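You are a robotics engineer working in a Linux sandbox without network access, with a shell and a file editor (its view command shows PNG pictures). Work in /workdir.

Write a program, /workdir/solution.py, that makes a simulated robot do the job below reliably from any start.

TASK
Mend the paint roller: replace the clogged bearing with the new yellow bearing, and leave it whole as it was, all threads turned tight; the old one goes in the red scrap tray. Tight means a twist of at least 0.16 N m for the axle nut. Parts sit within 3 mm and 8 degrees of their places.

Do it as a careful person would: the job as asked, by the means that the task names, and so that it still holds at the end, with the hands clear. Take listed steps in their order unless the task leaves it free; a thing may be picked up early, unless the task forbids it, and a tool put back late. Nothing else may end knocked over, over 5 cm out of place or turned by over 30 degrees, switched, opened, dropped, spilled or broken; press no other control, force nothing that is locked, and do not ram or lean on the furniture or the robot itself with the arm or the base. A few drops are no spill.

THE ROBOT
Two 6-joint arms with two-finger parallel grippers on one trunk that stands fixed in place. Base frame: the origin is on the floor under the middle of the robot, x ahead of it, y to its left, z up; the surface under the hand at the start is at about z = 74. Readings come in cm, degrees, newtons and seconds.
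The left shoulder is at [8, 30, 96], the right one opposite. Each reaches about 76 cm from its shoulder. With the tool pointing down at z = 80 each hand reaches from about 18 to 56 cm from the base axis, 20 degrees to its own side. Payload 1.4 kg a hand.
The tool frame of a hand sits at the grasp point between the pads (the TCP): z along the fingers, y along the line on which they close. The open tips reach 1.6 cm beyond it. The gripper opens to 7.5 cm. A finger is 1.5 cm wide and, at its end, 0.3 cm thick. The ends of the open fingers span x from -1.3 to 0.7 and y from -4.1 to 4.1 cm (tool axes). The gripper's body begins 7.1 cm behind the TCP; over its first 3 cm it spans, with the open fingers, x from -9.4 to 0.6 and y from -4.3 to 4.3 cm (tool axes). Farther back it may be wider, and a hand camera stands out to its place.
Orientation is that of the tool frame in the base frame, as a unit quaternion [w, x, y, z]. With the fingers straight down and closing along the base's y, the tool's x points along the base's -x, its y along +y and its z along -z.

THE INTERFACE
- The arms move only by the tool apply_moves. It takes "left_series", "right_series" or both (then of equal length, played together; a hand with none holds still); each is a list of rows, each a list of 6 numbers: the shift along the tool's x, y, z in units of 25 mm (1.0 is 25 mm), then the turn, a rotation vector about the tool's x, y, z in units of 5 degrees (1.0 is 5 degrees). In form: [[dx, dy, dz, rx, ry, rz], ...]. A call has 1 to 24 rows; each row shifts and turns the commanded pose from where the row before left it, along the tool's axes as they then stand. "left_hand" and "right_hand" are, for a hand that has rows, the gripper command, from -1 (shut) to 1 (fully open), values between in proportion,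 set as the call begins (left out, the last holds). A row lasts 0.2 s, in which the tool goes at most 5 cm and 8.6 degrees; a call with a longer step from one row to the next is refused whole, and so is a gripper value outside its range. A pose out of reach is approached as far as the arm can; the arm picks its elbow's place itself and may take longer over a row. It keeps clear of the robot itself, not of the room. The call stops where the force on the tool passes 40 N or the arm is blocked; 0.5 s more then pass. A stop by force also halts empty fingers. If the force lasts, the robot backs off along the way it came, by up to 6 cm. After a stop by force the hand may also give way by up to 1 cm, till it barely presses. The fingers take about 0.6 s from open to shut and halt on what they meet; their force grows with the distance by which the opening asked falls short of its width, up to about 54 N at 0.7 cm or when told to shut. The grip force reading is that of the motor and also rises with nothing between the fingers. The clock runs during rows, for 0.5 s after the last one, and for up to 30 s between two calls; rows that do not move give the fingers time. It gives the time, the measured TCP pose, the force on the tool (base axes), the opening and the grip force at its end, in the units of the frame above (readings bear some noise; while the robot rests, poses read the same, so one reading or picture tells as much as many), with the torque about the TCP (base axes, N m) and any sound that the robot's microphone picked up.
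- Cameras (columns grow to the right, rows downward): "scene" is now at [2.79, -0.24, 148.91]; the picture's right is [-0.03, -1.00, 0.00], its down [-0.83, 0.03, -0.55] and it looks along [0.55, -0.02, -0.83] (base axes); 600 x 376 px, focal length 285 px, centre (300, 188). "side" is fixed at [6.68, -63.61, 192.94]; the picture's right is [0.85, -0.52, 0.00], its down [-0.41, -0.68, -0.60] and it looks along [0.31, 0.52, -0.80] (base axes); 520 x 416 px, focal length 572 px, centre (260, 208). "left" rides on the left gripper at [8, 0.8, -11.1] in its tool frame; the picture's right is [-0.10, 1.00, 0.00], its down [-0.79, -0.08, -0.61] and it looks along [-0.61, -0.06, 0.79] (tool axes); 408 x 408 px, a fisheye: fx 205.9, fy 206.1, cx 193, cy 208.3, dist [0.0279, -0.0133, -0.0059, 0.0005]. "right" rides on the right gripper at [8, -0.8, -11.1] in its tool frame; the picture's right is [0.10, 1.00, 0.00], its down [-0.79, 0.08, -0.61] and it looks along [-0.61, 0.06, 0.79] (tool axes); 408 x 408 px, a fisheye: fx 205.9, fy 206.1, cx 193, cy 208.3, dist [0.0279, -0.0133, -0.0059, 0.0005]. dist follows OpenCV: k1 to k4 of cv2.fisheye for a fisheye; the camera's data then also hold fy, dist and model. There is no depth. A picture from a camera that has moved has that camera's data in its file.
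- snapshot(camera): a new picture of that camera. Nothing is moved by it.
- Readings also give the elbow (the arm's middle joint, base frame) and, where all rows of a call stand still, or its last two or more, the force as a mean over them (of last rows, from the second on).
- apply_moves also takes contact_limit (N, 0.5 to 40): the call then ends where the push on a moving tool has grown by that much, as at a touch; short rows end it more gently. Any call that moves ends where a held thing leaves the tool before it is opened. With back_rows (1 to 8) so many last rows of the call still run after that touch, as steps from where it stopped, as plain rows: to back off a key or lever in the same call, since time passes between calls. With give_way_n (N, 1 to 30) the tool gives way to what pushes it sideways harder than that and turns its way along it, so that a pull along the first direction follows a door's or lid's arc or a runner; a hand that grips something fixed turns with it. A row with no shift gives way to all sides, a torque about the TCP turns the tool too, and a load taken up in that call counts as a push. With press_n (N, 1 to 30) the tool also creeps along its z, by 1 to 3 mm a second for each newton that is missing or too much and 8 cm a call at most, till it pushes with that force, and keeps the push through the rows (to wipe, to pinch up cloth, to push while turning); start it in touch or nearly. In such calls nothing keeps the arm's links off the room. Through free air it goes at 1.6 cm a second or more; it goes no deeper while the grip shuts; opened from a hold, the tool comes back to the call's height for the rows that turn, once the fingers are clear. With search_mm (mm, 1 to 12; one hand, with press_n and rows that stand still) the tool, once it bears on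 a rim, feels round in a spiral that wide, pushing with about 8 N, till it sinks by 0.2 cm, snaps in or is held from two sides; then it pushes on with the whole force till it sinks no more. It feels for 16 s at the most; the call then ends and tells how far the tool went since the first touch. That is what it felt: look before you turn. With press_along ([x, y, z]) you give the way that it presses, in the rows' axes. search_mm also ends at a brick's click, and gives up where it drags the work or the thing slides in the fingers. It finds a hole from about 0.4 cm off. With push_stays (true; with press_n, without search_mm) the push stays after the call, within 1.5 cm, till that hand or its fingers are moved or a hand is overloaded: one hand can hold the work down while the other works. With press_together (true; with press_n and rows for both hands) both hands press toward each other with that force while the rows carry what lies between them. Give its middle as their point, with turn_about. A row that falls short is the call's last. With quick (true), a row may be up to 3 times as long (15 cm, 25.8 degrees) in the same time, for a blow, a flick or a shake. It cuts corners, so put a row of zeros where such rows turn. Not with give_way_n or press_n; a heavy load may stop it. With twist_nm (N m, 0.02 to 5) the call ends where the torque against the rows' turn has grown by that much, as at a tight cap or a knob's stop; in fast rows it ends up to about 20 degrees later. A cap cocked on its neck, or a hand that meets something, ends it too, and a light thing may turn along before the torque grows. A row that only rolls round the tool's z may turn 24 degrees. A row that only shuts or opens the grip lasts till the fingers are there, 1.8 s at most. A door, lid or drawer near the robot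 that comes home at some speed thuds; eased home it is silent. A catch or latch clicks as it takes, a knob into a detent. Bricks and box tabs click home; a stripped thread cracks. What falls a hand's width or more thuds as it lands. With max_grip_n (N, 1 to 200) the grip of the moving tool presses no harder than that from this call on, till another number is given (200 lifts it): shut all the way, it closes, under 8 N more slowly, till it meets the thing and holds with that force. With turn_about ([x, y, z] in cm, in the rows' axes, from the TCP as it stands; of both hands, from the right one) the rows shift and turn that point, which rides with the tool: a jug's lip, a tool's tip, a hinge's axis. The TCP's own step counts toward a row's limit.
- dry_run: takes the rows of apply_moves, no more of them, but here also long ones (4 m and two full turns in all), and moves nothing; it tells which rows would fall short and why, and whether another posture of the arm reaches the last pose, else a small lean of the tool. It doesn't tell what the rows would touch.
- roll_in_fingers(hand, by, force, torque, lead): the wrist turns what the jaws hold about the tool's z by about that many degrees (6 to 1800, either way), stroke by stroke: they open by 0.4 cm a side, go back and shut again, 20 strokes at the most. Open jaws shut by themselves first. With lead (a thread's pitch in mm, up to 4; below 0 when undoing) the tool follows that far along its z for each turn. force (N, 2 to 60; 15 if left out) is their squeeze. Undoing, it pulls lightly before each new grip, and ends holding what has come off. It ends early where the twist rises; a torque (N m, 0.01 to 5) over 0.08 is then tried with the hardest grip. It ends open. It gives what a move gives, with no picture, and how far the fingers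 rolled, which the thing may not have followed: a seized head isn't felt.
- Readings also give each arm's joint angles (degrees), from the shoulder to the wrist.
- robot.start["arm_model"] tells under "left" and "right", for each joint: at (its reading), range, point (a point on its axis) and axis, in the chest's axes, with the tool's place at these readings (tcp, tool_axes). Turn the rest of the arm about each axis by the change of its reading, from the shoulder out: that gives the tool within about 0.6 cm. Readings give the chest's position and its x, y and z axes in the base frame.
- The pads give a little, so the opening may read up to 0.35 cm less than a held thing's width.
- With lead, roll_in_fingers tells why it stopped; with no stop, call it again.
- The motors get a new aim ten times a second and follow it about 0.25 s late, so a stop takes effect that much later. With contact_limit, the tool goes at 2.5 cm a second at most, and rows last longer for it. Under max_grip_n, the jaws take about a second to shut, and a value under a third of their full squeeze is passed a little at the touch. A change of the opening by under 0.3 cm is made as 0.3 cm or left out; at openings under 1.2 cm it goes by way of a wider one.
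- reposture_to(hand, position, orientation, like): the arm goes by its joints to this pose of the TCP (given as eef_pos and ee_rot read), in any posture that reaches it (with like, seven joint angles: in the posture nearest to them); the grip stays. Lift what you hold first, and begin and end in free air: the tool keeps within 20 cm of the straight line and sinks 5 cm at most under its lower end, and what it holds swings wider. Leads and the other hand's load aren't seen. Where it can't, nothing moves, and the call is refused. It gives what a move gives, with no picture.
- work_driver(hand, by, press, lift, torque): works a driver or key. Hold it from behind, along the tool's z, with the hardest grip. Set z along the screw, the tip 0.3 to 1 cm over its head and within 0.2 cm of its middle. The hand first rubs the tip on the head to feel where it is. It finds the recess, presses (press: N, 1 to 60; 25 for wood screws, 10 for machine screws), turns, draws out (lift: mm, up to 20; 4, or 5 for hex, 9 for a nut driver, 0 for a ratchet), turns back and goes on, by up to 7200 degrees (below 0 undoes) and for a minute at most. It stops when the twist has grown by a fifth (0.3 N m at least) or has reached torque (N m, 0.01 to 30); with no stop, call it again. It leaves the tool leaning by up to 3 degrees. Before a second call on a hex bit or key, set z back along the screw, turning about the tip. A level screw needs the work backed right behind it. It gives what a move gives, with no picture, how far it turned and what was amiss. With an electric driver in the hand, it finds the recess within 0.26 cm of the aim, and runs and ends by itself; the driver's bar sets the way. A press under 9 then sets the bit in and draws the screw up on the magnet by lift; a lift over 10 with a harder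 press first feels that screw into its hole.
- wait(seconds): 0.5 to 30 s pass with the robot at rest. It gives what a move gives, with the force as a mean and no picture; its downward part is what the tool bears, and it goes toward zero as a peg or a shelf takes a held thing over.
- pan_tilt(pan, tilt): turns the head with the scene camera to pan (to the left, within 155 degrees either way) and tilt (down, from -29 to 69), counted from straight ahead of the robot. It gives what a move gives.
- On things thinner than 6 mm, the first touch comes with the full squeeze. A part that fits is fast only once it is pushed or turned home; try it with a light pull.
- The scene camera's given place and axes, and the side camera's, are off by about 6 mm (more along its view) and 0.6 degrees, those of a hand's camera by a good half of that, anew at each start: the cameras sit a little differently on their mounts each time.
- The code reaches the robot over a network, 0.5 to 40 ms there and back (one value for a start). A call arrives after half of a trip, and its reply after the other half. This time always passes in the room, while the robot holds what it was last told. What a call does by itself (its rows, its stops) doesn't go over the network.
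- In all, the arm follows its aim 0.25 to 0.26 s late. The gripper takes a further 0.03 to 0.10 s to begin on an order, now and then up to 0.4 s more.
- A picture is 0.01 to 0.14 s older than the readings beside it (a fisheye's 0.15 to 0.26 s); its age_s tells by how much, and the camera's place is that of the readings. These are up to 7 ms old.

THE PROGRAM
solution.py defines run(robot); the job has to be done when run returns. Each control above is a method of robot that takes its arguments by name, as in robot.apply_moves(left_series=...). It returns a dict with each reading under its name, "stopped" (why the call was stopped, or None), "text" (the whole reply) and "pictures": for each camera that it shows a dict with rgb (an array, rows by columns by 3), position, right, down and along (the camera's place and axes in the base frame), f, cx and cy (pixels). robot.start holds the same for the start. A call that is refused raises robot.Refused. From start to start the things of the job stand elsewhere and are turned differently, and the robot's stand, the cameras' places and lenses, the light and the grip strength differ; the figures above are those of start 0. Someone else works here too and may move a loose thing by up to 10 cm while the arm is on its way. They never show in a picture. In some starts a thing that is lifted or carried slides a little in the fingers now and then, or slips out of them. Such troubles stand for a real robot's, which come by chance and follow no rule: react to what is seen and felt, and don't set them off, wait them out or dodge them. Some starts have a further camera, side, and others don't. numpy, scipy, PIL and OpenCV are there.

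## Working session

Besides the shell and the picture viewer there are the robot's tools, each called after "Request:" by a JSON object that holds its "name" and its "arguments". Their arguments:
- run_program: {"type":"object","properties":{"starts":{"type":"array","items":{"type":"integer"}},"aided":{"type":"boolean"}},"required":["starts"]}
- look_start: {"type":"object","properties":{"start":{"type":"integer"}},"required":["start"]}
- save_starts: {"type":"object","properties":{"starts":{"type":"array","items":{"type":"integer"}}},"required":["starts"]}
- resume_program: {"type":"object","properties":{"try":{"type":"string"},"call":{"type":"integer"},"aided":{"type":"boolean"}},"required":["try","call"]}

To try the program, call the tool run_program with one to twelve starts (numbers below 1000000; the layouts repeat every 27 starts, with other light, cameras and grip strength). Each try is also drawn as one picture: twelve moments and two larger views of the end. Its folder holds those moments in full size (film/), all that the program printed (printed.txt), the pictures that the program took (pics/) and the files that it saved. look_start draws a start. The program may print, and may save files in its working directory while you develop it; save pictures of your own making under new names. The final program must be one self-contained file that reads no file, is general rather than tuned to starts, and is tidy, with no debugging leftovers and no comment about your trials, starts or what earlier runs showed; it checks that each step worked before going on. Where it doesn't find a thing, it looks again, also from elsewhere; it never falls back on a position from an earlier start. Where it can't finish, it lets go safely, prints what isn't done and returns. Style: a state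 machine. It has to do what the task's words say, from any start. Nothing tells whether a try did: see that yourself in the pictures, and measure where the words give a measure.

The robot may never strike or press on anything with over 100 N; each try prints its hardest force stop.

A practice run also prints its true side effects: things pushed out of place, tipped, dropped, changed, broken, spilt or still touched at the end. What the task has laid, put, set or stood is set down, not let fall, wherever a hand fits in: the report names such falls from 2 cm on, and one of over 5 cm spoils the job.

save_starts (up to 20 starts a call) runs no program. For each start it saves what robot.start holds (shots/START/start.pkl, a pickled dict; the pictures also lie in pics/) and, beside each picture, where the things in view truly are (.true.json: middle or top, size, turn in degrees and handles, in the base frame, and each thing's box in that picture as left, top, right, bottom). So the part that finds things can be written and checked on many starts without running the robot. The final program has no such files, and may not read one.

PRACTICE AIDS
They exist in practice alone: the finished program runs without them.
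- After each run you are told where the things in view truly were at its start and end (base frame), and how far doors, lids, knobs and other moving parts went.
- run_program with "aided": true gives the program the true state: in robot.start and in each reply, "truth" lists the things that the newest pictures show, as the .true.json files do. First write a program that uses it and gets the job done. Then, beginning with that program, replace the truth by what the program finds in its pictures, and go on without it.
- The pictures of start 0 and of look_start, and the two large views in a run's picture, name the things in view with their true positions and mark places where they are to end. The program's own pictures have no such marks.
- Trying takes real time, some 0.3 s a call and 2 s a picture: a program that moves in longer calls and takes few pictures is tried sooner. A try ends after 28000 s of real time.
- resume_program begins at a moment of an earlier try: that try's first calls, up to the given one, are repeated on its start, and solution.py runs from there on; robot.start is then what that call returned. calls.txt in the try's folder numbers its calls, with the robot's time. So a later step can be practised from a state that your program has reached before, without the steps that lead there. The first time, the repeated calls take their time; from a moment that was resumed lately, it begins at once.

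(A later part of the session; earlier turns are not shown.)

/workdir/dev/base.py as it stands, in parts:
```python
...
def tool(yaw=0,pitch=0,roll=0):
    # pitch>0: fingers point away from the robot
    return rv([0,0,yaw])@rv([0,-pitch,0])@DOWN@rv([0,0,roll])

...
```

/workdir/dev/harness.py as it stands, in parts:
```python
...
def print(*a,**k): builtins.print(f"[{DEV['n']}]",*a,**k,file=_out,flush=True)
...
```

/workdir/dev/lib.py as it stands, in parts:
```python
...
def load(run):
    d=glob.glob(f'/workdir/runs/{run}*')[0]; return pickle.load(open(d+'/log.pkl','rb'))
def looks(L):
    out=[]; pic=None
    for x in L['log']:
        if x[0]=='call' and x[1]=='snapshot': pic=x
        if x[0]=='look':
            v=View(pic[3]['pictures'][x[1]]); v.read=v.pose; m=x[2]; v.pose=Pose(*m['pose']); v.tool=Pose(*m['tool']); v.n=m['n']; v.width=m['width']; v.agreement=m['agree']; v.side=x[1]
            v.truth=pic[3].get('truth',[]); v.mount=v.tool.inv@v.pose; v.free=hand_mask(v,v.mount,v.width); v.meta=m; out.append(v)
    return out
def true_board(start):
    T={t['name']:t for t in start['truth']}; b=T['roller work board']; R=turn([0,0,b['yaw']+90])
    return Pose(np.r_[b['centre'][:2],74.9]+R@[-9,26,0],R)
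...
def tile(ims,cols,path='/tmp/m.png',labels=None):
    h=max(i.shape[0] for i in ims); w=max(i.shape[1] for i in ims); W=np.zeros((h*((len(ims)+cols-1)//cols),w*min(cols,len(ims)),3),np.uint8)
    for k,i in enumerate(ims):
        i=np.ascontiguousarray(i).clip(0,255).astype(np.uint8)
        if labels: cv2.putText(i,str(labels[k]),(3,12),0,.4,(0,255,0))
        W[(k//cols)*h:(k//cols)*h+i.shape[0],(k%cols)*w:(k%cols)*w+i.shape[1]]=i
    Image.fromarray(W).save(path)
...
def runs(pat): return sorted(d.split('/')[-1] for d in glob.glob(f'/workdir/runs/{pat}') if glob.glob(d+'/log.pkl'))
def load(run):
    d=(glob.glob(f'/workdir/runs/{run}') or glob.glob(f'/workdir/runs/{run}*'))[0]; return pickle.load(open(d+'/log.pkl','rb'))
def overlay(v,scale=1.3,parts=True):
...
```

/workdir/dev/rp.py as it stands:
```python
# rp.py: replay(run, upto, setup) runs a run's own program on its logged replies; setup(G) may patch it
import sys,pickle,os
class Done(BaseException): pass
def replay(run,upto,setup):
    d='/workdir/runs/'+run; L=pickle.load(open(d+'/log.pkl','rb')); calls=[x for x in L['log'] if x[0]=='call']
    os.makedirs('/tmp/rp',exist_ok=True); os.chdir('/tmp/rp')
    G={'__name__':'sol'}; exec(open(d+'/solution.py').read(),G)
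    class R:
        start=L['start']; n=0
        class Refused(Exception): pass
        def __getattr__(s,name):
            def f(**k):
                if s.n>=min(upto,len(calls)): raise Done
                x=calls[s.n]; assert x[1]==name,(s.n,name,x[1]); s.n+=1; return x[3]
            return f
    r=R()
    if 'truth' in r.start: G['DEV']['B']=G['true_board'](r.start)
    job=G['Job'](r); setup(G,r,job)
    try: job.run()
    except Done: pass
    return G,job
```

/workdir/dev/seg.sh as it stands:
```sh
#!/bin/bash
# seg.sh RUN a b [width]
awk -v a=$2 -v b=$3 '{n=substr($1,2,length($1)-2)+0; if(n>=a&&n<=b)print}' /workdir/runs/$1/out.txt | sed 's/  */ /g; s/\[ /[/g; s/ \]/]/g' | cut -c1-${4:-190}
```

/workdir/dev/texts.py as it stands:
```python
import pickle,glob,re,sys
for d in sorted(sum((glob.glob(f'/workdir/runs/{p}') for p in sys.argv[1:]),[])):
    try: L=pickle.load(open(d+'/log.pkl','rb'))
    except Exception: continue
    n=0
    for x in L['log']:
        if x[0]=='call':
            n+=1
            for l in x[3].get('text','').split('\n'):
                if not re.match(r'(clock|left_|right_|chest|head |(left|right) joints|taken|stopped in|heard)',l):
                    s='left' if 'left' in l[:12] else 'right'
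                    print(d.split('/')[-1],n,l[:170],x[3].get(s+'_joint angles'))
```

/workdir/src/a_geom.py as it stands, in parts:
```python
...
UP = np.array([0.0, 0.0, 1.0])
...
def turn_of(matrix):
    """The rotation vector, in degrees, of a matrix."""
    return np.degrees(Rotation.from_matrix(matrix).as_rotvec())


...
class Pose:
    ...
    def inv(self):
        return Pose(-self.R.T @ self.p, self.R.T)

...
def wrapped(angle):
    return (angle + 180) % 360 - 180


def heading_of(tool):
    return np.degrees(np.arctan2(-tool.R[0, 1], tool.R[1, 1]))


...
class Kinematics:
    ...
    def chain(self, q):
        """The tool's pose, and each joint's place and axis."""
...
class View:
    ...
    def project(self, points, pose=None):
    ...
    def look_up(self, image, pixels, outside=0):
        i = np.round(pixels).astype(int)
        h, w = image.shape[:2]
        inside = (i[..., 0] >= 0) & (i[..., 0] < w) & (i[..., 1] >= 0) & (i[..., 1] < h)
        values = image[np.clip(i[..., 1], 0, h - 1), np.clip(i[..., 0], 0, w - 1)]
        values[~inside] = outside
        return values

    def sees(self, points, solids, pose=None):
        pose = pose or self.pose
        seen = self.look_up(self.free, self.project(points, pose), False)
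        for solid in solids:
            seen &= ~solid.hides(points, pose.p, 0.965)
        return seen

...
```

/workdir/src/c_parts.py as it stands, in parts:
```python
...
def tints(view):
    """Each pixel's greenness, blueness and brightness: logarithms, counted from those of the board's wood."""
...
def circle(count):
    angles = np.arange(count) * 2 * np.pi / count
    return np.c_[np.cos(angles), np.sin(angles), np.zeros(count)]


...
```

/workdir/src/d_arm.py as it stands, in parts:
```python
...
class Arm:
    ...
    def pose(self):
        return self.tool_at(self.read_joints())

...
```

```bash
cd /workdir && cat > /tmp/a.py <<'E'
exec(open('/workdir/dev/lib.py').read())
L=load('035_start66'); B=true_board(L['start']); K=Kinematics(L['start'],'right')
t,j,a=K.chain(np.array([26.6, 28.5, 122.3, 27.3, 98.5, -66.5])); print(B.inv(j)); 
for p in ((8.2,-.8,-11.8),(-9,0,-8),(-9,4,-8),(-9,-4,-8),(-8.4,0,-16.6),(0,0,0)): print(p,B.inv(t(p)))
V=[v for v in looks(L) if v.n in (318,322,326,330)]
for t in V[0].truth+V[1].truth:
    if 'centre' in t: print(t['name'],B.inv(t['centre']),t['size'])
tile([overlay(v,1.0) for v in V]+[np.array(Image.open('/workdir/runs/035_start66/film/02_414s.png').convert('RGB').resize((540,408)))],3,labels=[v.n for v in V]+['film'])
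E
python3 /tmp/a.py
```

```text
[[-12.57 -39.93  17.01]
 [-11.93 -38.03  21.1 ]
 [ -7.96 -26.07  44.3 ]
 [ -2.53  -9.77  25.84]
 [ -1.21  -5.79  18.58]
 [ -1.93  -9.59  14.95]]
(8.2, -0.8, -11.8) [  8.04 -17.44  15.28]
(-9, 0, -8) [-4.54 -6.59  9.35]
(-9, 4, -8) [-7.19 -9.56  8.99]
(-9, -4, -8) [-1.88 -3.62  9.71]
(-8.4, 0, -16.6) [-5.39 -6.86 17.93]
(0, 0, 0) [  3.27 -12.73   2.54]
new yellow bearing [ -4.01 -17.94   0.8 ] [4.7, 4.7, 1.7]
orange roller core [ 14.73 -23.1    5.  ] [3.6, 3.4, 10.0]
short roller sleeve [ 14.66 -23.17   4.9 ] [5.6, 5.3, 9.9]
black end bearing [ 12.75 -14.33   0.5 ] [4.7, 4.7, 1.1]
axle nut [ -4.93 -11.65   0.7 ] [2.7, 2.7, 1.5]
clogged bearing [ 0.02  0.09 17.4 ] [4.7, 4.7, 1.7]
clamped roller frame [7.73 0.02 7.7 ] [8.0, 22.5, 15.3]
roller work board [  9.  -26.   -0.5] [62.0, 34.0, 0.9]
green touch-up pot [31.7   1.08  2.6 ] [4.3, 4.3, 5.2]
wax pot [31.7  9.   2.2] [3.9, 3.9, 4.5]
new yellow bearing [ -4.01 -17.94   0.8 ] [4.7, 4.7, 1.7]
short roller sleeve [ 14.66 -23.17   4.9 ] [5.6, 5.3, 9.9]
black end bearing [ 12.75 -14.33   0.5 ] [4.7, 4.7, 1.1]
axle nut [ -4.93 -11.65   0.7 ] [2.7, 2.7, 1.5]
clogged bearing [  3.84 -13.91   3.7 ] [4.7, 4.7, 1.7]
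roller work board [  9.  -26.   -0.5] [62.0, 34.0, 0.9]
clamped roller frame [7.73 0.02 7.7 ] [8.0, 22.5, 15.3]
green touch-up pot [31.7   1.08  2.6 ] [4.3, 4.3, 5.2]
wax pot [31.7  9.   2.2] [3.9, 3.9, 4.5]
red scrap tray [  8.01 -51.46   1.1 ] [10.0, 10.0, 2.2]
orange touch-up pot [41.67  1.01  2.6 ] [4.3, 4.3, 5.2]
roller leaflet [ 42.52 -30.38  12.4 ] [42.0, 19.3, 26.5]
touch-up goods board [41.74  5.04 -0.5 ] [16.0, 30.0, 0.9]
blue touch-up pot [41.67  9.07  2.6 ] [4.3, 4.3, 5.2]
```

View /tmp/m.png

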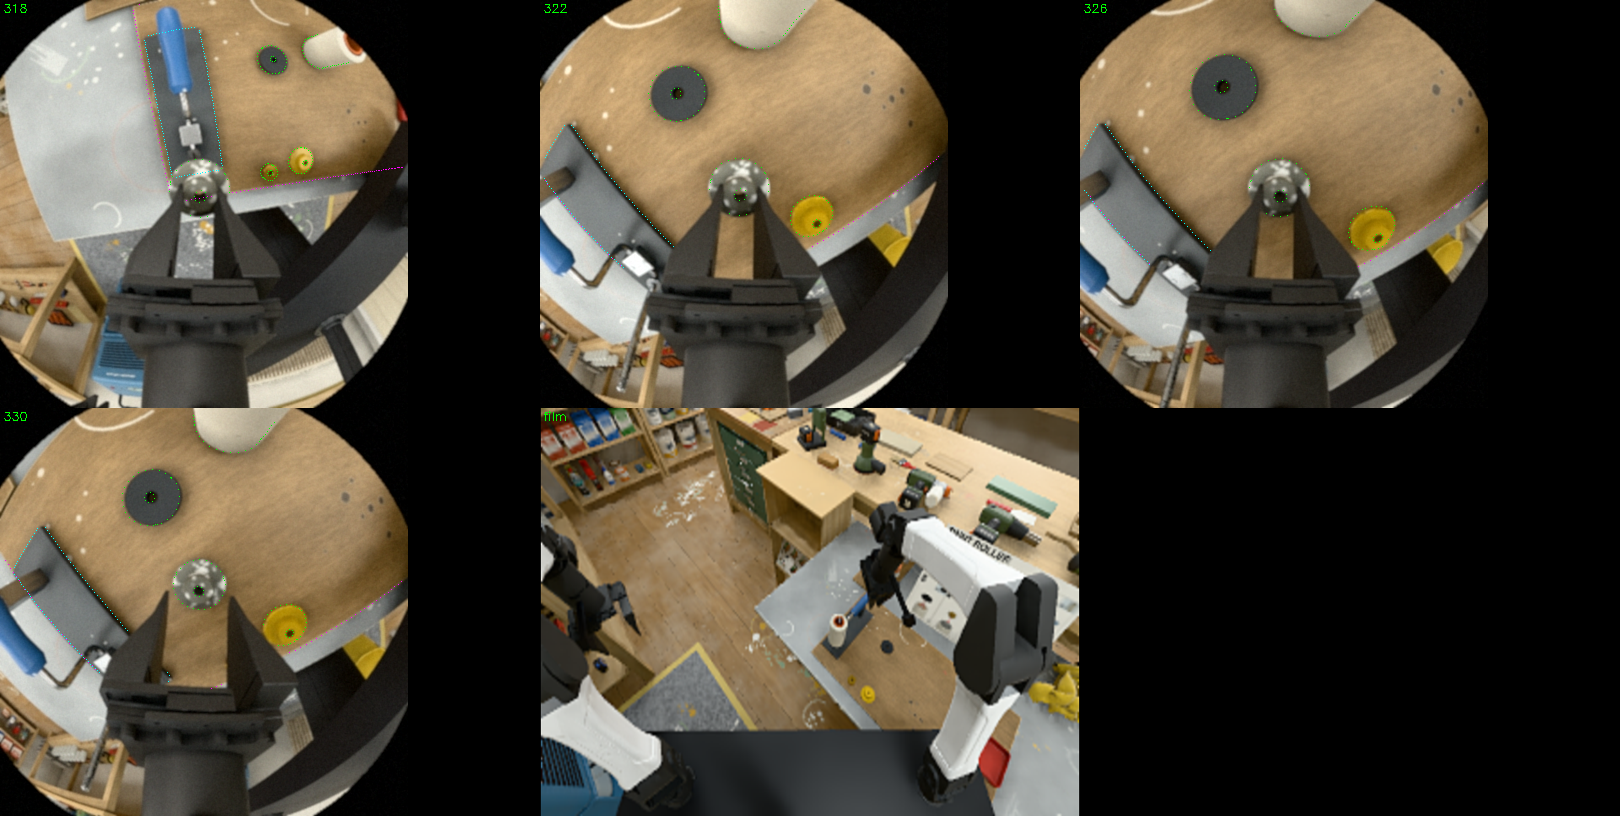

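```bash
cd /workdir && for d in runs/02[1-9]* runs/03*; do [ -f $d/out.txt ] && grep -A7 "Trouble:.*\(held thing\|slipped\)" $d/out.txt | grep "Trouble\|TRUE" | grep -v "tilt 0 " | cut -c1-120 | sed "s|^|$(basename $d) |" | sed 's/  */ /g'; done | head -40; echo; dev/seg.sh 035_start40 416 760 150 | grep "after tap\|slip_over\|shut" | cut -c1-135
```

```text
023_start11 [191] Trouble: the left arm was stopped: stopped in row 3 (left hand): the held thing left the tool; the commanded pose 
027_start24 [586] Trouble: the sleeve has slipped out of the fingers.
035_start50 [566] Trouble: the left arm was stopped: stopped in row 7 (left hand): the held thing left the tool; the commanded pose 
035_start50 [567] TRUE nut [ -0.5 -12.1 1.2] tilt 90 foot -0.5 | believed [ 1.52 -11.82 2.11]
035_start50 [1026] Trouble: the left arm was stopped: stopped in row 4 (left hand): the held thing left the tool; the commanded pose
035_start50 [1027] TRUE end bearing [ 0. 0. 13.6] tilt 2 foot 12.9 | believed [ 0.02 0.06 12.9 ]
035_start50 [1027] TRUE nut [-3.6 11.2 0.7] tilt 82 foot -1.1 | believed [-3.18 11.05 -0.9 ]

[432] after shut tcp [12.66 -8.18 10.72] lag [-0.1 -0.1 -0.2 -0.1 -0.3 -0.] F [0.9, -0.8, 0.3] T [-0.02, 0.03, 0.04] w 1.33 17.3
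[449] slip_over [0.14 -0.] 4.7 84.27705704038063
[462] after tap part [0.11 -0.18 4.38] lag [0. 1.1 -0.3 0.1 0.3 0.] F [-2.0, -1.7, 0.7] T [0.0, 0.02, -0.03] w 1.3 16.5
[490] after tap part [0.11 -0.16 4.4] lag [-0. 1.1 -0.3 -0.3 0.1 0.1] F [-3.5, -4.0, 0.2] T [0.01, 0.01, -0.03] w 1.3 16.4
[518] after tap part [0.1 -0.21 4.4] lag [-0.1 1.2 -0.4 0.5 -0.2 -0.1] F [-1.3, -0.4, 3.0] T [-0.03, -0.02, 0.03] w 1.3 15.4
[546] after tap part [0.11 -0.18 4.38] lag [0.2 1.1 -0.3 0.2 0.2 0.2] F [-5.3, -2.5, 0.1] T [-0.01, -0.04, 0.01] w 1.3 16.1
[569] after tap part [0.13 -0.12 4.42] lag [-0. 1.1 -0.4 0.4 -0.1 -0.1] F [-4.8, -2.7, 0.9] T [-0.01, -0.04, 0.01] w 1.3 17.8
[597] after tap part [0.13 -0.23 4.44] lag [-0. 0.9 0.2 -0.4 0. 0.] F [-4.3, -3.3, -0.4] T [-0.01, -0.03, 0.02] w 1.3 17.9
[625] after tap part [0.13 -0.19 4.4] lag [-0.1 1.2 -0.1 -0.4 -0.1 -0.1] F [-2.0, -1.0, 2.6] T [-0.06, 0.06, 0.01] w 1.3 17.1
[648] after tap part [0.13 -0.22 4.4] lag [0. 1.1 -0.2 0.2 0. 0.1] F [-2.3, -0.5, 1.5] T [-0.05, -0.01, 0.01] w 1.3 17.8
[676] after tap part [0.16 -0.24 4.4] lag [0.1 1.1 -0.3 0. 0.3 0.2] F [-4.3, -2.2, -0.4] T [0.01, 0.01, -0.02] w 1.3 17.5
[704] after tap part [0.14 -0.22 4.44] lag [0.1 1.1 -0.2 -0. 0. 0.] F [-4.5, -2.3, 0.7] T [0.03, -0.06, -0.01] w 1.3 17.6
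[731] after tap part [0.15 -0.26 4.42] lag [-0.1 1. -0.1 0.1 -0.1 -0.] F [-0.8, -0.3, 1.7] T [-0.02, 0.01, 0.05] w 1.3 17.2
[759] after tap part [0.11 -0.2 4.23] lag [0.1 1. 0. -0.2 0.2 0.1] F [-3.0, -2.3, 1.1] T [-0.01, 0.01, -0.01] w 1.3 16.9
[759] = slip_over [0.21 0.22]
```

```bash
cd /workdir && dev/seg.sh 035_start40 440 520 170 | grep "fit\|settle" | head -30; echo; dev/seg.sh 035_start41 430 600 170 | grep "fit sleeve\|seat\|press" | tail -12; tail -8 runs/035_start41/out.txt | cut -c1-120
```

```text
[441] fit sleeve [0.03 -0.16 16.69] tilt 1.0 moved [0.14 -0.02 0.02] agree 0.86 col 1.00 | err [0.01 0. 0.04] tilt 1 foot 16.6
[444] settle 3 calls [0.11 0.16 -0.46] -> [0.08 0.17 0.23] 1.4 deg
[446] fit sleeve [0.02 -0.2 16.07] tilt 1.6 moved [0.02 -0.03 0.02] agree 0.89 col 1.00 | err [0.01 -0.1 0.12] tilt 2 foot 15.8
[449] fit sleeve [-0.01 -0.32 5.47] tilt 1.0 moved [0.01 0.01 0.01] agree 0.80 col 1.00 | err [0.04 0.02 0.12] tilt 1 foot 5.3
[454] settle 4 calls [-0.02 0.29 0.17] -> [0.02 0.09 -0.03] 0.7 deg
[456] fit sleeve [0.33 -0.02 5.01] tilt 0.8 moved [0.03 -0.01 0.] agree 0.80 col 1.00 | err [0.03 -0.02 0.06] tilt 1 foot 4.9
[457] settle 1 calls [-0.15 0.12 -0.03] -> [-0.02 0.03 -0.05] 0.7 deg
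[459] fit sleeve [0.14 0.12 5.03] tilt 0.5 moved [0. 0. 0.01] agree 0.85 col 1.00 | err [0.01 -0.05 0.08] tilt 1 foot 4.9
[462] fit sleeve [0.11 -0.2 4.38] tilt 0.9 moved [0.04 -0.03 0.01] agree 0.72 col 1.00 | err [0.05 -0.08 0.03] tilt 1 foot 4.2
[469] settle 6 calls [-0.14 0.27 0.39] -> [0.04 0.27 0.22] 0.9 deg
[471] fit sleeve [0.1 -0.16 4.77] tilt 0.9 moved [0.03 -0.01 0.01] agree 0.75 col 1.00 | err [0.04 -0.05 0.12] tilt 1 foot 4.6
[477] settle 6 calls [-0.02 0.29 0.21] -> [0.07 0.26 0.19] 1.5 deg
[479] fit sleeve [0.1 -0.16 4.79] tilt 1.3 moved [0. -0. 0.] agree 0.75 col 1.00 | err [0.05 -0.15 0.14] tilt 1 foot 4.6
[485] settle 6 calls [0.02 0.3 0.21] -> [-0.11 0.32 0.08] 1.6 deg
[487] fit sleeve [0.13 -0.08 4.97] tilt 1.1 moved [0.01 0.01 -0.] agree 0.78 col 1.00 | err [0.08 -0.08 0.12] tilt 1 foot 4.8
[490] fit sleeve [0.11 -0.17 4.4] tilt 1.5 moved [0.02 0.05 0.01] agree 0.77 col 1.00 | err [-0.03 -0.06 0.04] tilt 1 foot 4.2
[497] settle 6 calls [-0.09 0.14 0.46] -> [0.06 0.19 0.14] 1.0 deg
[499] fit sleeve [0.09 -0.18 4.83] tilt 0.8 moved [0.02 -0.01 -0.01] agree 0.79 col 1.00 | err [0.03 -0.08 0.08] tilt 1 foot 4.7
[505] settle 6 calls [0.06 0.18 0.17] -> [0.1 0.21 -0.26] 1.2 deg
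[507] fit sleeve [0.09 -0.17 5.23] tilt 0.7 moved [-0.01 0.07 -0.] agree 0.77 col 1.00 | err [0.03 -0.08 0.08] tilt 1 foot 5.1
[513] settle 6 calls [0.1 0.17 -0.24] -> [0. 0.19 0.1] 1.5 deg
[515] fit sleeve [0.11 -0.19 4.9] tilt 1.2 moved [0. -0.01 0.01] agree 0.77 col 1.00 | err [0.06 -0.04 0.15] tilt 1 foot 4.7
[518] fit sleeve [0.11 -0.2 4.4] tilt 1.4 moved [0.01 0.04 -0.] agree 0.79 col 0.99 | err [0.07 -0.03 0.05] tilt 1 foot 4.2

[430] fit sleeve [-0.05 -0.19 4.92] tilt 0.8 moved [0.03 -0.04 0.01] agree 0.94 col 0.97 | err [-0.04 -0.02 -0.13] tilt 1 foot 5.0
[433] fit sleeve [-0.25 -0.11 4.03] tilt 1.3 moved [-0.01 0.02 0.01] agree 0.94 col 0.97 | err [0.04 0.05 -0.12] tilt 2 foot 4.1
[433] seat
[440] fit sleeve [-0.07 -0.03 3.86] tilt 0.4 moved [0.02 -0.04 0.01] agree 0.95 col 0.97 | err [-0.05 -0. -0.09] tilt 1 foot 3.9
[443] fit sleeve [0.02 0.03 3.47] tilt 0.4 moved [0.01 -0.03 0.02] agree 0.94 col 0.97 | err [-0. 0.05 -0.08] tilt 0 foot 3.6
[447] fit sleeve [-0.09 0.07 3.45] tilt 0.2 moved [-0.05 0.07 -0.05] agree 0.99 col 1.00 | err [-0.1 0.07 0.] tilt 0 foot 3.5
[521] seat
[841] Done: the roller is whole with its new bearing, the nut is tight, and the clogged bearing is in the tray.
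[843]    TRUE clogged bearing [  7.4 -51.6   1.2] tilt 0 foot 0.4 | believed [  7.46 -51.55   0.4 ]
[843]    TRUE new bearing [0.  0.  3.8] tilt 0 foot 3.0 | believed [-0.03  0.02  3.  ]
[843]    TRUE sleeve [0.  0.3 8.4] tilt 0 foot 3.5 | believed [-0.09  0.07  3.5 ]
[843]    TRUE end bearing [ 0.   0.  13.4] tilt 0 foot 12.9 | believed [-0.1   0.02 12.9 ]
[843]    TRUE nut [ 0.   0.  14.8] tilt 0 foot 14.0 | believed [-0.1   0.04 14.01]
[843]    TRUE red scrap tray [  8.  -51.5   1.1]
[843]    TRUE clamped roller frame [7.8 0.  7.7]
```

```bash
cd /workdir && cat > /tmp/a.py <<'E'
exec(open('/workdir/dev/lib.py').read())
for run in runs('035*')+runs('032*'):
    L=load(run); B=true_board(L['start']); out=open(f'/workdir/runs/{run}/out.txt').read()
    if 'Done:' not in out: continue
    import re
    seats=[int(x) for x in re.findall(r'\[(\d+)\] seat',out)]; puts=[int(x) for x in re.findall(r'\[(\d+)\] put_on',out)]; so=int(re.findall(r'\[(\d+)\] screw_on',out)[0]); ti=int(re.findall(r'\[(\d+)\] tighten',out)[-1])
    n=0; S=[]
    for x in L['log']:
        if x[0]=='call':
            n+=1
            if x[1]=='snapshot':
                T={t['name']:t for t in x[3].get('truth',[])}
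                if 'short roller sleeve' in T and 'clamped roller frame' in T:
                    f=T['clamped roller frame']; 
                    S.append((n,B.inv(T['short roller sleeve']['centre'])[:2],T['short roller sleeve']['yaw'],B.inv(f['centre'])[:2]-(7.75,0)))
    def at(k): 
        s=[s for s in S if s[0]<=k][-1]; return '%4.1f,%4.1f y%4d'%(*s[1],s[2])
    print(run,'start',at(30),'| sleeve on',at(puts[-2]),'| end on',at(puts[-1]),'| nut on',at(so),'| run down',at(ti),'| end',at(99999),'frame',S[-1][3].round(1))
E
python3 /tmp/a.py | sed 's/_start/_/'
```

```text
035_40 start  0.1, 0.0 y-135 | sleeve on -0.1, 0.2 y-138 | end on  0.0, 0.1 y-138 | nut on  0.0, 0.1 y-138 | run down  0.0, 0.1 y-138 | end -0.1, 0.0 y-138 frame [-0.1  0.1]
035_41 start  0.0, 0.0 y -90 | sleeve on  0.0, 0.0 y-118 | end on  0.0, 0.2 y-121 | nut on  0.0, 0.2 y-121 | run down  0.0, 0.2 y-121 | end  0.0, 0.3 y-121 frame [0. 0.]
035_43 start  0.0, 0.0 y -90 | sleeve on  0.0,-0.1 y-114 | end on  0.0,-0.1 y-114 | nut on  0.0,-0.1 y-114 | run down  0.0,-0.1 y-114 | end  0.0,-0.1 y-114 frame [0. 0.]
035_45 start  0.0, 0.0 y -90 | sleeve on  0.0,-0.1 y -99 | end on  0.0,-0.1 y -99 | nut on  0.0,-0.1 y -99 | run down  0.0,-0.1 y -99 | end  0.0,-0.1 y -99 frame [0. 0.]
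035_46 start  0.0, 0.0 y -90 | sleeve on -0.1,-0.1 y -98 | end on -0.1,-0.1 y -98 | nut on -0.1,-0.1 y -98 | run down -0.1,-0.1 y -98 | end -0.1,-0.1 y -98 frame [0. 0.]
035_48 start  0.0, 0.0 y -90 | sleeve on  0.0,-0.1 y -95 | end on  0.0,-0.1 y -95 | nut on  0.0,-0.1 y -95 | run down  0.0,-0.1 y -95 | end  0.0,-0.1 y -95 frame [0. 0.]
035_57 start  0.0, 0.0 y -90 | sleeve on  0.0,-0.1 y -77 | end on  0.0,-0.1 y -77 | nut on  0.0,-0.1 y -77 | run down  0.0,-0.1 y -78 | end  0.0, 0.0 y -78 frame [0. 0.]
032_27 start  0.0, 0.0 y -90 | sleeve on -0.1, 0.0 y -97 | end on -0.1, 0.0 y -97 | nut on -0.1,-0.1 y -97 | run down -0.1,-0.1 y -97 | end -0.1, 0.0 y -97 frame [-0.  0.]
032_28 start  0.0, 0.0 y -90 | sleeve on -0.1, 0.1 y 166 | end on -0.1, 0.1 y 166 | nut on -0.1, 0.1 y 166 | run down -0.1, 0.1 y 166 | end -0.1, 0.1 y 166 frame [0. 0.]
032_29 start  0.0, 0.0 y -90 | sleeve on -0.1, 0.0 y -93 | end on -0.1,-0.1 y -94 | nut on -0.1,-0.2 y -94 | run down -0.1,-0.1 y -94 | end -0.1,-0.1 y -94 frame [-0.  0.]
032_31 start  0.0, 0.0 y -90 | sleeve on -0.2, 0.0 y -95 | end on -0.2, 0.0 y -95 | nut on -0.2,-0.1 y -95 | run down -0.2, 0.0 y -95 | end -0.2, 0.0 y -95 frame [-0.  0.]
032_32 start  0.0, 0.0 y -90 | sleeve on -0.2,-0.1 y -85 | end on -0.2,-0.1 y -85 | nut on -0.2,-0.1 y -85 | run down -0.1,-0.1 y -85 | end -0.1,-0.1 y -85 frame [0. 0.]
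032_33 start  0.0, 0.0 y -90 | sleeve on -0.2,-0.1 y -99 | end on -0.2,-0.1 y -98 | nut on -0.2,-0.1 y -98 | run down -0.2,-0.1 y -98 | end -0.2,-0.1 y -98 frame [-0.  0.]
032_34 start  0.0, 0.0 y -90 | sleeve on  0.0,-0.1 y -84 | end on  0.0,-0.1 y -84 | nut on  0.0,-0.1 y -84 | run down  0.0,-0.1 y -84 | end  0.0, 0.0 y -84 frame [0. 0.]
032_35 start  0.0, 0.0 y -90 | sleeve on -0.1,-0.1 y -83 | end on -0.1,-0.1 y -83 | nut on -0.1,-0.1 y -83 | run down -0.1,-0.1 y -83 | end -0.1,-0.1 y -83 frame [0. 0.]
032_36 start  0.0, 0.0 y -90 | sleeve on -0.1,-0.1 y-112 | end on -0.1,-0.1 y-112 | nut on -0.1,-0.1 y-112 | run down -0.1, 0.0 y-112 | end -0.1, 0.0 y-112 frame [-0.  0.]
032_37 start  0.0, 0.0 y -90 | sleeve on -0.2,-0.1 y -87 | end on -0.2,-0.1 y -87 | nut on -0.2,-0.1 y -87 | run down -0.2,-0.1 y -87 | end -0.2, 0.0 y -88 frame [-0.  0.]
032_38 start  0.0, 0.0 y -90 | sleeve on  0.1,-0.1 y -86 | end on  0.1,-0.1 y -86 | nut on  0.1,-0.1 y -86 | run down  0.1,-0.1 y -86 | end  0.1,-0.1 y -86 frame [0. 0.]
```

```bash
cd /workdir && cat > /tmp/a.py <<'E'
exec(open('/workdir/dev/lib.py').read())
import re
ims=[];lab=[]
for run in runs('035*')+runs('032*'):
    L=load(run); B=true_board(L['start']); out=open(f'/workdir/runs/{run}/out.txt').read()
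    tk=[int(x) for x in re.findall(r'\[(\d+)\] take_off',out)]
    V=[v for v in looks(L) if tk[0]<v.n<=tk[1]+8]
    s=run[:3]+run[9:]
    first=True
    for v in V:
        T={t['name']:t for t in v.truth}; e=T.get('black end bearing'); c=T.get('orange roller core')
        if e and e['foot_top_z'][0]-74.9>10: s+=' | e%4d z%4.1f'%(e['yaw'],e['foot_top_z'][0]-74.9)+(' c%4d z%.1f'%(c['yaw'],c['foot_top_z'][0]-74.9) if c else '')
        if e and e['foot_top_z'][0]-74.9>15 and first:
            first=False; ims.append(cv2.resize(v.rgb[80:240,130:270].clip(0,255).astype(np.uint8),None,fx=1.4,fy=1.4)); lab.append(run)
    c=[t for t in V[-1].truth if 'core' in t['name']]
    print(s, '|| core',c and c[0]['yaw'])
tile(ims,8,labels=lab)
E
python3 /tmp/a.py; sed -n '/^def fit_outline/,$p' src/a_geom.py; sed -n '/^class View/,/^def /p' src/a_geom.py
```

```text
03540 | e-135 z12.9 | e-135 z12.9 | e-135 z12.9 | e-134 z16.8 c-135 z3.5 || core -135.0
03541 | e -90 z12.9 | e -90 z12.9 | e -90 z12.9 | e -90 z16.7 c -90 z3.5 || core -90.0
03542 | e -90 z12.9 | e -90 z12.9 | e -80 z12.9 | e -80 z16.4 c -89 z7.0 || core -94.0
03543 | e -90 z12.9 | e -90 z12.9 | e -82 z12.9 | e -82 z16.4 c -90 z3.5 || core -90.0
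03544 | e -90 z12.9 | e -90 z12.9 | e -80 z12.9 | e -80 z16.4 c -89 z7.0 || core -115.0
03545 | e -90 z12.9 | e -90 z12.9 | e -90 z12.9 | e -90 z16.6 c -90 z3.5 || core -90.0
03546 | e -90 z12.9 | e -90 z12.9 | e -90 z12.9 | e -90 z12.9 | e -90 z12.9 | e -90 z16.4 c -90 z3.5 || core -90.0
03548 | e -90 z12.9 | e -90 z12.9 | e -89 z12.9 | e -88 z16.7 c -90 z3.5 || core -90.0
03550 | e -90 z12.9 | e -90 z12.9 | e -77 z12.9 | e -77 z16.3 c -86 z6.9 || core -80.0
03557 | e -90 z12.9 | e -90 z12.9 | e -81 z12.9 | e -81 z16.7 c -90 z7.3 || core -114.0
03566 | e-135 z12.9 | e-135 z12.9 | e-135 z12.9 | e-135 z12.9 | e-134 z12.9 | e-134 z16.6 c-135 z3.5 || core -135.0
03567 | e-135 z12.9 | e-135 z12.9 | e-135 z12.9 | e-134 z16.8 c-135 z3.5 || core -135.0
03227 | e -90 z12.9 | e -90 z12.9 | e -89 z12.9 | e -89 z16.9 c -90 z3.5 || core -90.0
03228 | e -90 z12.9 | e -90 z12.9 | e -77 z12.9 | e -77 z16.5 c -87 z7.1 || core -112.0
03229 | e -90 z12.9 | e -90 z12.9 | e -83 z12.9 | e -83 z16.5 c -90 z3.5 || core -90.0
03230 | e -89 z12.9 | e -89 z12.9 | e -83 z12.9 | e -83 z16.5 c -89 z3.5 || core -89.0
03231 | e -90 z12.9 | e -90 z12.9 | e -76 z12.9 | e -76 z17.1 c -90 z3.5 || core -90.0
03232 | e -90 z12.9 | e -90 z12.9 | e -90 z12.9 | e -90 z16.3 c -90 z3.5 || core -90.0
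03233 | e -90 z12.9 | e -90 z12.9 | e -90 z12.9 | e -90 z16.7 c -90 z3.5 || core -90.0
03234 | e -90 z12.9 | e -90 z12.9 | e -90 z12.9 | e -90 z16.5 c -90 z3.5 || core -90.0
03235 | e -90 z12.9 | e -90 z12.9 | e -90 z12.9 | e -90 z16.6 c -90 z3.5 || core -90.0
03236 | e -90 z12.9 | e -90 z12.9 | e -91 z12.9 | e -91 z12.9 | e -91 z12.9 | e -91 z16.7 c -90 z3.5 || core -90.0
03237 | e -90 z12.9 | e -90 z12.9 | e -77 z12.9 | e -77 z16.5 c -90 z3.5 || core -90.0
03238 | e -90 z12.9 | e -90 z12.9 | e -90 z12.9 | e -90 z16.5 c -90 z3.5 || core -90.0
def fit_outline(view, outline, spread, inside, edges, least, weight, stages=((4, 1.5), (3, 0.8), (2, 0.4), (2, 0.3))):
    """Fits a model's outline to a picture, from a guess with the covariance `spread`.

    outline(step) gives what is in sight after a step from the guess: a function from steps to its pixels, and the
    normals. A random search on the image `inside`, high within the outline, comes first; then the `edges` refine it.
    Returns the step, the information on it, and the share of the outline that lies on an edge.
    """
    size = len(spread)
    prior, step = np.linalg.inv(spread), np.zeros(size)
    pixels_at, normals = outline(step)
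    if len(normals) < 20:
        return step, np.zeros((size, size)), 0.0
    if inside is not None:
        pixels, J, random = pixels_at(step)[::2], derivative(pixels_at, size)[::2], np.random.default_rng(0)
        for width, margin in ((1.3, 3), (0.4, 2), (0.15, 1.5)):
            trials = step + random.multivariate_normal(np.zeros(size), spread * width ** 2, 2000)
            moved, across = pixels + np.einsum("pij,tj->tpi", J, trials), margin * normals[::2]
            contrast = (view.look_up(inside, moved - across) - view.look_up(inside, moved + across)).mean(1)
            step = trials[(contrast - 0.004 * np.einsum("ti,ij,tj->t", trials, prior, trials)).argmax()]
    for reach, scale in stages:
        pixels_at, normals = outline(step)
        if len(normals) < 20:
            return step, np.zeros((size, size)), 0.0
        offsets, found = steepest_drop(edges, pixels_at(step), normals, reach, least)
        A = np.einsum("pi,pij->pj", normals, derivative(lambda d: pixels_at(step + d), size))[found]
        more, b = np.zeros(size), offsets[found]
        for _ in range(8):
            w = weight / (1 + ((b - A @ more) / scale) ** 2)
            information = A.T @ (A * w[:, None])
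            more = np.linalg.solve(information + prior, A.T @ (w * b) - prior @ step)
        step = step + more
    return step, information, (np.abs(b - A @ more) < 0.75).sum() / max(len(normals), 30)
class View:
    """A picture with its lens and its camera's pose."""

    def __init__(self, picture):
        self.rgb = np.asarray(picture["rgb"], np.float32)
        axes = np.array([picture["right"], picture["down"], picture["along"]]).T
        self.pose = Pose(picture["position"], Rotation.from_matrix(axes).as_matrix())
        self.focal = np.array([picture["f"], picture.get("fy", picture["f"])])
        self.centre = np.array([picture["cx"], picture["cy"]]) - 0.5
        self.fisheye = picture["dist"] if picture.get("model") == "fisheye" else None
        self.free = np.ones(self.rgb.shape[:2], bool)
        self.tints = None

    def bend(self, angle):
        k, a = self.fisheye, angle * angle
        return 1 + a * (k[0] + a * (k[1] + a * (k[2] + a * k[3])))

    def project(self, points, pose=None):
        pose = pose or self.pose
        X = (np.asarray(points, float) - pose.p) @ pose.R
        if self.fisheye is None:
            return X[..., :2] / np.maximum(X[..., 2:], 1e-3) * self.focal + self.centre
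        r = np.hypot(X[..., 0], X[..., 1]) + 1e-12
        angle = np.minimum(np.arctan2(r, X[..., 2]), 1.5)
        return X[..., :2] * (angle * self.bend(angle) / r)[..., None] * self.focal + self.centre

    def rays(self, pixels):
        m = (np.asarray(pixels, float) - self.centre) / self.focal
        if self.fisheye is None:
            return unit(np.concatenate([m, np.ones_like(m[..., :1])], -1)) @ self.pose.R.T
        bent = np.linalg.norm(m, axis=-1, keepdims=True) + 1e-12
        angle = bent
        for _ in range(6):
            angle = bent / self.bend(angle)
        return np.concatenate([m * np.sin(angle) / bent, np.cos(angle)], -1) @ self.pose.R.T

    def on_level(self, pixels, z):
        rays = self.rays(pixels)
        return self.pose.p + rays * (z - self.pose.p[2]) / np.minimum(rays[..., 2:], -1e-3)

    def look_up(self, image, pixels, outside=0):
        i = np.round(pixels).astype(int)
        h, w = image.shape[:2]
        inside = (i[..., 0] >= 0) & (i[..., 0] < w) & (i[..., 1] >= 0) & (i[..., 1] < h)
        values = image[np.clip(i[..., 1], 0, h - 1), np.clip(i[..., 0], 0, w - 1)]
        values[~inside] = outside
        return values

    def sees(self, points, solids, pose=None):
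        pose = pose or self.pose
        seen = self.look_up(self.free, self.project(points, pose), False)
        for solid in solids:
            seen &= ~solid.hides(points, pose.p, 0.965)
        return seen

    def normals(self, points, tangents, outward, pose=None):
        """The unit directions in the picture that cross edges outward."""
        pixels = self.project(points, pose)
        along = self.project(points + 0.01 * tangents, pose) - pixels
        normals = unit(np.c_[along[:, 1], -along[:, 0]])
        side = ((self.project(points + 0.01 * outward, pose) - pixels) * normals).sum(1)
        return normals * np.where(side < 0, -1, 1)[:, None]


def blur(image, sigma):
```

View /tmp/m.png

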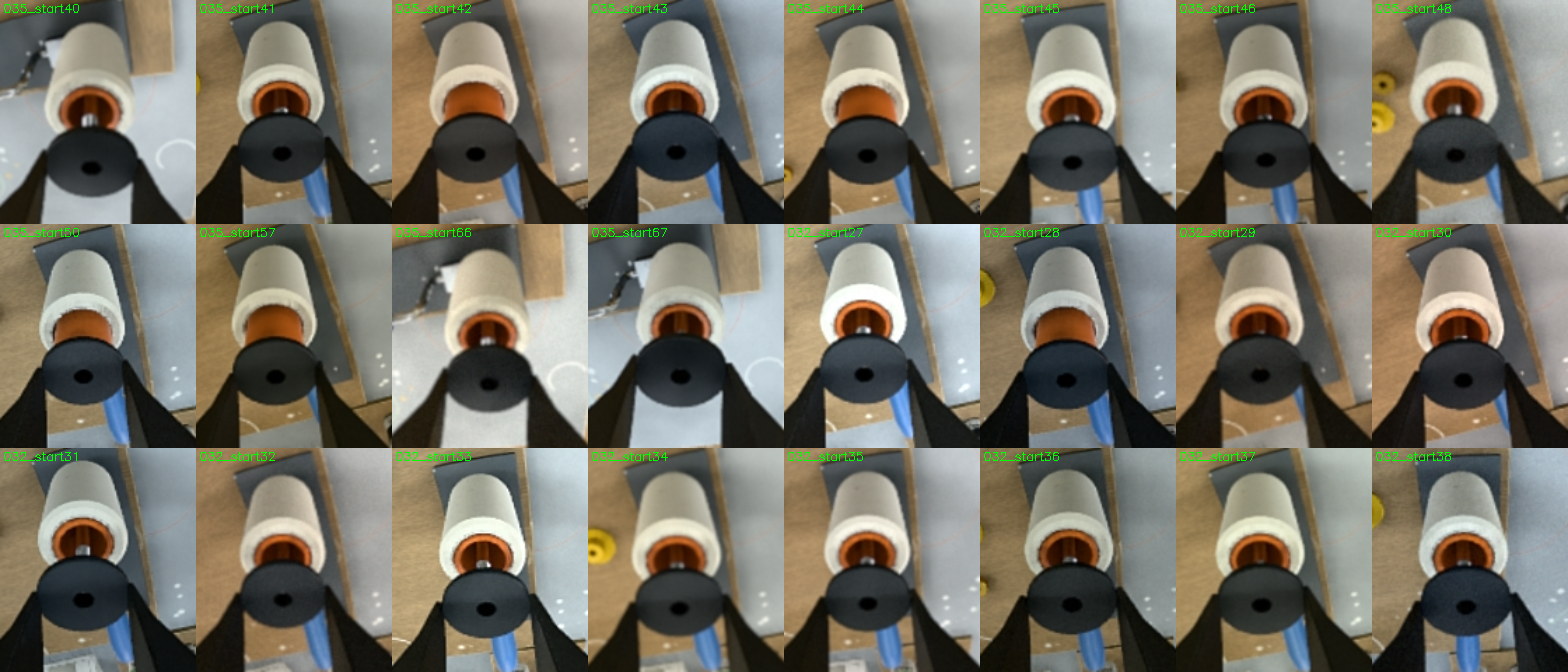

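```bash
cd /workdir && cat > /tmp/a.py <<'E'
exec(open('/workdir/dev/lib.py').read())
import re
R={}
for run in runs('035*')+runs('032*')+runs('027*')+runs('026*'):
    L=load(run); B=true_board(L['start']); V=looks(L); prev={}
    by=turn_of(B.R)[2]-90
    for v in V:
        T={t['name']:t for t in v.truth if 'yaw' in t}
        for key,nm in (('black end bearing','end bearing'),('clogged bearing','clogged bearing'),('new yellow bearing','new bearing'),('short roller sleeve','sleeve')):
            if key in T:
                y=T[key]['yaw']
                if key in prev and 0<v.width<4.6 and abs(v.width-{'end bearing':4.42,'sleeve':1.3}.get(nm,2.4))<.25 and prev[key][1]>v.width+.5 and not v.meta['held'] and np.linalg.norm((B.inv(T[key]['centre'])-v.tool.p)[:2])<3 and abs(T[key]['foot_top_z'][1]-74.9-v.tool.p[2])<2:
                    h=heading_of(v.tool); R.setdefault(nm,[]).append((wrapped(h-(prev[key][0]-by)),wrapped(y-prev[key][0]),v.width,T[key]['foot_top_z'][0]-74.9,run))
                prev[key]=(y,v.width)
for nm,r in R.items():
    print(nm)
    r=np.array([x[:4] for x in r]); r=r[r[:,3]>2] if nm!='new bearing' else r
    r=r[np.argsort(r[:,0])]
    print(' '.join('%d:%+d(%.2f)'%(a,b,w) for a,b,w,z in r))
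E
python3 /tmp/a.py
```

```text
end bearing
-17:+6(4.25) -17:+7(4.26) -15:+7(4.26) -15:+9(4.26) -15:+8(4.25) -15:+8(4.26) -14:+8(4.26) -14:+1(4.40) -13:+10(4.26) -13:+8(4.24) -12:+9(4.25) -12:+10(4.26) -11:+1(4.48) -10:+0(4.52) -10:+13(4.25) -10:+13(4.28) -10:+14(4.27) -10:+0(4.51) -9:+14(4.26) -9:+13(4.25) -8:+0(4.55) -8:+0(4.55) -4:+0(4.59) -3:+18(4.24) 5:-17(4.26) 22:+0(4.26) 72:+0(4.37) 73:+0(4.37) 74:+0(4.43) 74:+1(4.40)
sleeve
-29:-3(1.41) -18:+2(1.21) -17:+1(1.19) -15:+1(1.25) -14:+2(1.22) -13:+3(1.24) -11:+2(1.27) -11:+6(1.50) -10:+1(1.29) -10:+0(1.54) -10:+1(1.28) -9:+2(1.28) -9:+1(1.29) -7:+3(1.32) -6:+2(1.53) -5:+0(1.29) -4:+1(1.33) -4:+0(1.29) -3:+0(1.28) -3:+0(1.34) -2:+1(1.33) -2:+1(1.31) -1:+0(1.33) 0:+1(1.33) 1:+0(1.30) 2:+2(1.31) 6:+2(1.33) 6:+1(1.30) 7:+0(1.31) 15:+1(1.46) 18:-1(1.22) 29:+1(1.30) 71:+1(1.33) 74:+1(1.34) 83:-1(1.33) 84:+0(1.37)
clogged bearing
-177:+0(2.60) -176:-3(2.59) -130:+3(2.59) -128:+0(2.58) -128:+0(2.58) -128:-2(2.57) -127:-2(2.56) -126:-3(2.55) -125:-4(2.52) -122:-4(2.48) -122:-1(2.54) -121:-2(2.51) -121:-5(2.47) -120:+0(2.52) -119:-1(2.49) -117:+0(2.47) -115:-3(2.41) -115:-3(2.40) -114:-2(2.43) -113:-1(2.42) -112:+0(2.41) -111:+0(2.43) -111:+1(2.42) -109:+3(2.44) -100:-3(2.57) 91:+0(2.57) 93:-3(2.58) 96:-1(2.56) 97:+1(2.58) 97:+0(2.57) 98:+0(2.56) 109:+0(2.45) 118:+0(2.48) 158:+1(2.44) 158:+1(2.42)
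new bearing
-173:+0(2.57) -157:+0(2.45) -154:+0(2.43) -135:+0(2.59) -132:+0(2.59) -116:-1(2.47) -115:-2(2.45) -111:+0(2.43) -109:+0(2.45) -101:+1(2.53) -87:+0(2.59) -76:+0(2.52) -36:+0(2.57) -36:+0(2.55) -36:-1(2.56) -30:+0(2.51) -9:+0(2.55) -9:+13(2.47) -1:+0(2.58) -1:+0(2.58) 0:+0(2.60) 2:+1(2.60) 3:-1(2.60) 13:-2(2.50) 14:+0(2.51) 19:-1(2.44) 20:-3(2.44) 21:-1(2.42) 22:+0(2.42) 22:+0(2.41) 24:+2(2.41) 28:+5(2.42) 59:+0(2.50) 70:+0(2.45) 70:+0(2.44) 85:+0(2.56) 128:+0(2.58) 136:+0(2.59) 169:+1(2.55)
```

```bash
cd /workdir && cp -r src old/src_035b 2>/dev/null
cat > /tmp/a.py <<'E'
exec(open('/workdir/dev/lib.py').read())
D={'new':[],'nut':[],'wood':[]}
for run in runs('035*')+runs('032*')[:6]:
    L=load(run); B=true_board(L['start']); V=looks(L)[::3][:45]
    for v in V:
        T={t['name']:t for t in v.truth if 'centre' in t}; tints(v)
        for key,nm,r,z in (('new yellow bearing','new',1.8,-.35),('axle nut','nut',.9,.75)):
            if key in T and T[key]['tilt']<10:
                c=B.inv(T[key]['centre'])
                if np.linalg.norm(c-v.pose.p)<30 and (nm=='nut' or c[2]<2 or c[2]>15):
                    P=c+r*circle(12)+z*UP; s=v.sees(P,[])
                    if s.sum()>8: D[nm].append(np.median(v.look_up(v.tints,v.project(P[s])),0))
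                    if c[2]<2:
                        P=c*(1,1,0)+3.3*circle(12); s=v.sees(P,[]); w=v.look_up(v.tints,v.project(P[s])); w=w[(w[:,1]<.1)&(w[:,0]>-.3)]
                        if len(w)>5: D['wood'].append(np.percentile(w,30,axis=0))
for k,d in D.items():
    d=np.array(d); print(k,len(d)); print(np.percentile(d,[0,2,10,50,90,98,100],axis=0).T)
E
time python3 /tmp/a.py
```

```text
new 93
[[-0.04 -0.04 -0.03 -0.02  0.01  0.03  0.03]
 [-2.1  -2.06 -1.9  -1.16 -0.5  -0.3  -0.18]
 [-0.78 -0.76 -0.69 -0.22  0.14  0.29  0.36]]
nut 333
[[-0.1  -0.08 -0.07 -0.02  0.02  0.06  0.17]
 [-1.52 -1.46 -1.29 -0.68 -0.25  0.02  0.32]
 [-1.28 -1.21 -0.89 -0.13  0.28  0.47  0.59]]
wood 271
[[-0.1  -0.07 -0.04 -0.01  0.01  0.01  0.02]
 [-0.48 -0.41 -0.15 -0.02  0.02  0.04  0.05]
 [-0.72 -0.6  -0.37 -0.11  0.03  0.07  0.22]]
real	0m12.482s
user	0m10.758s
sys	0m1.791s
```

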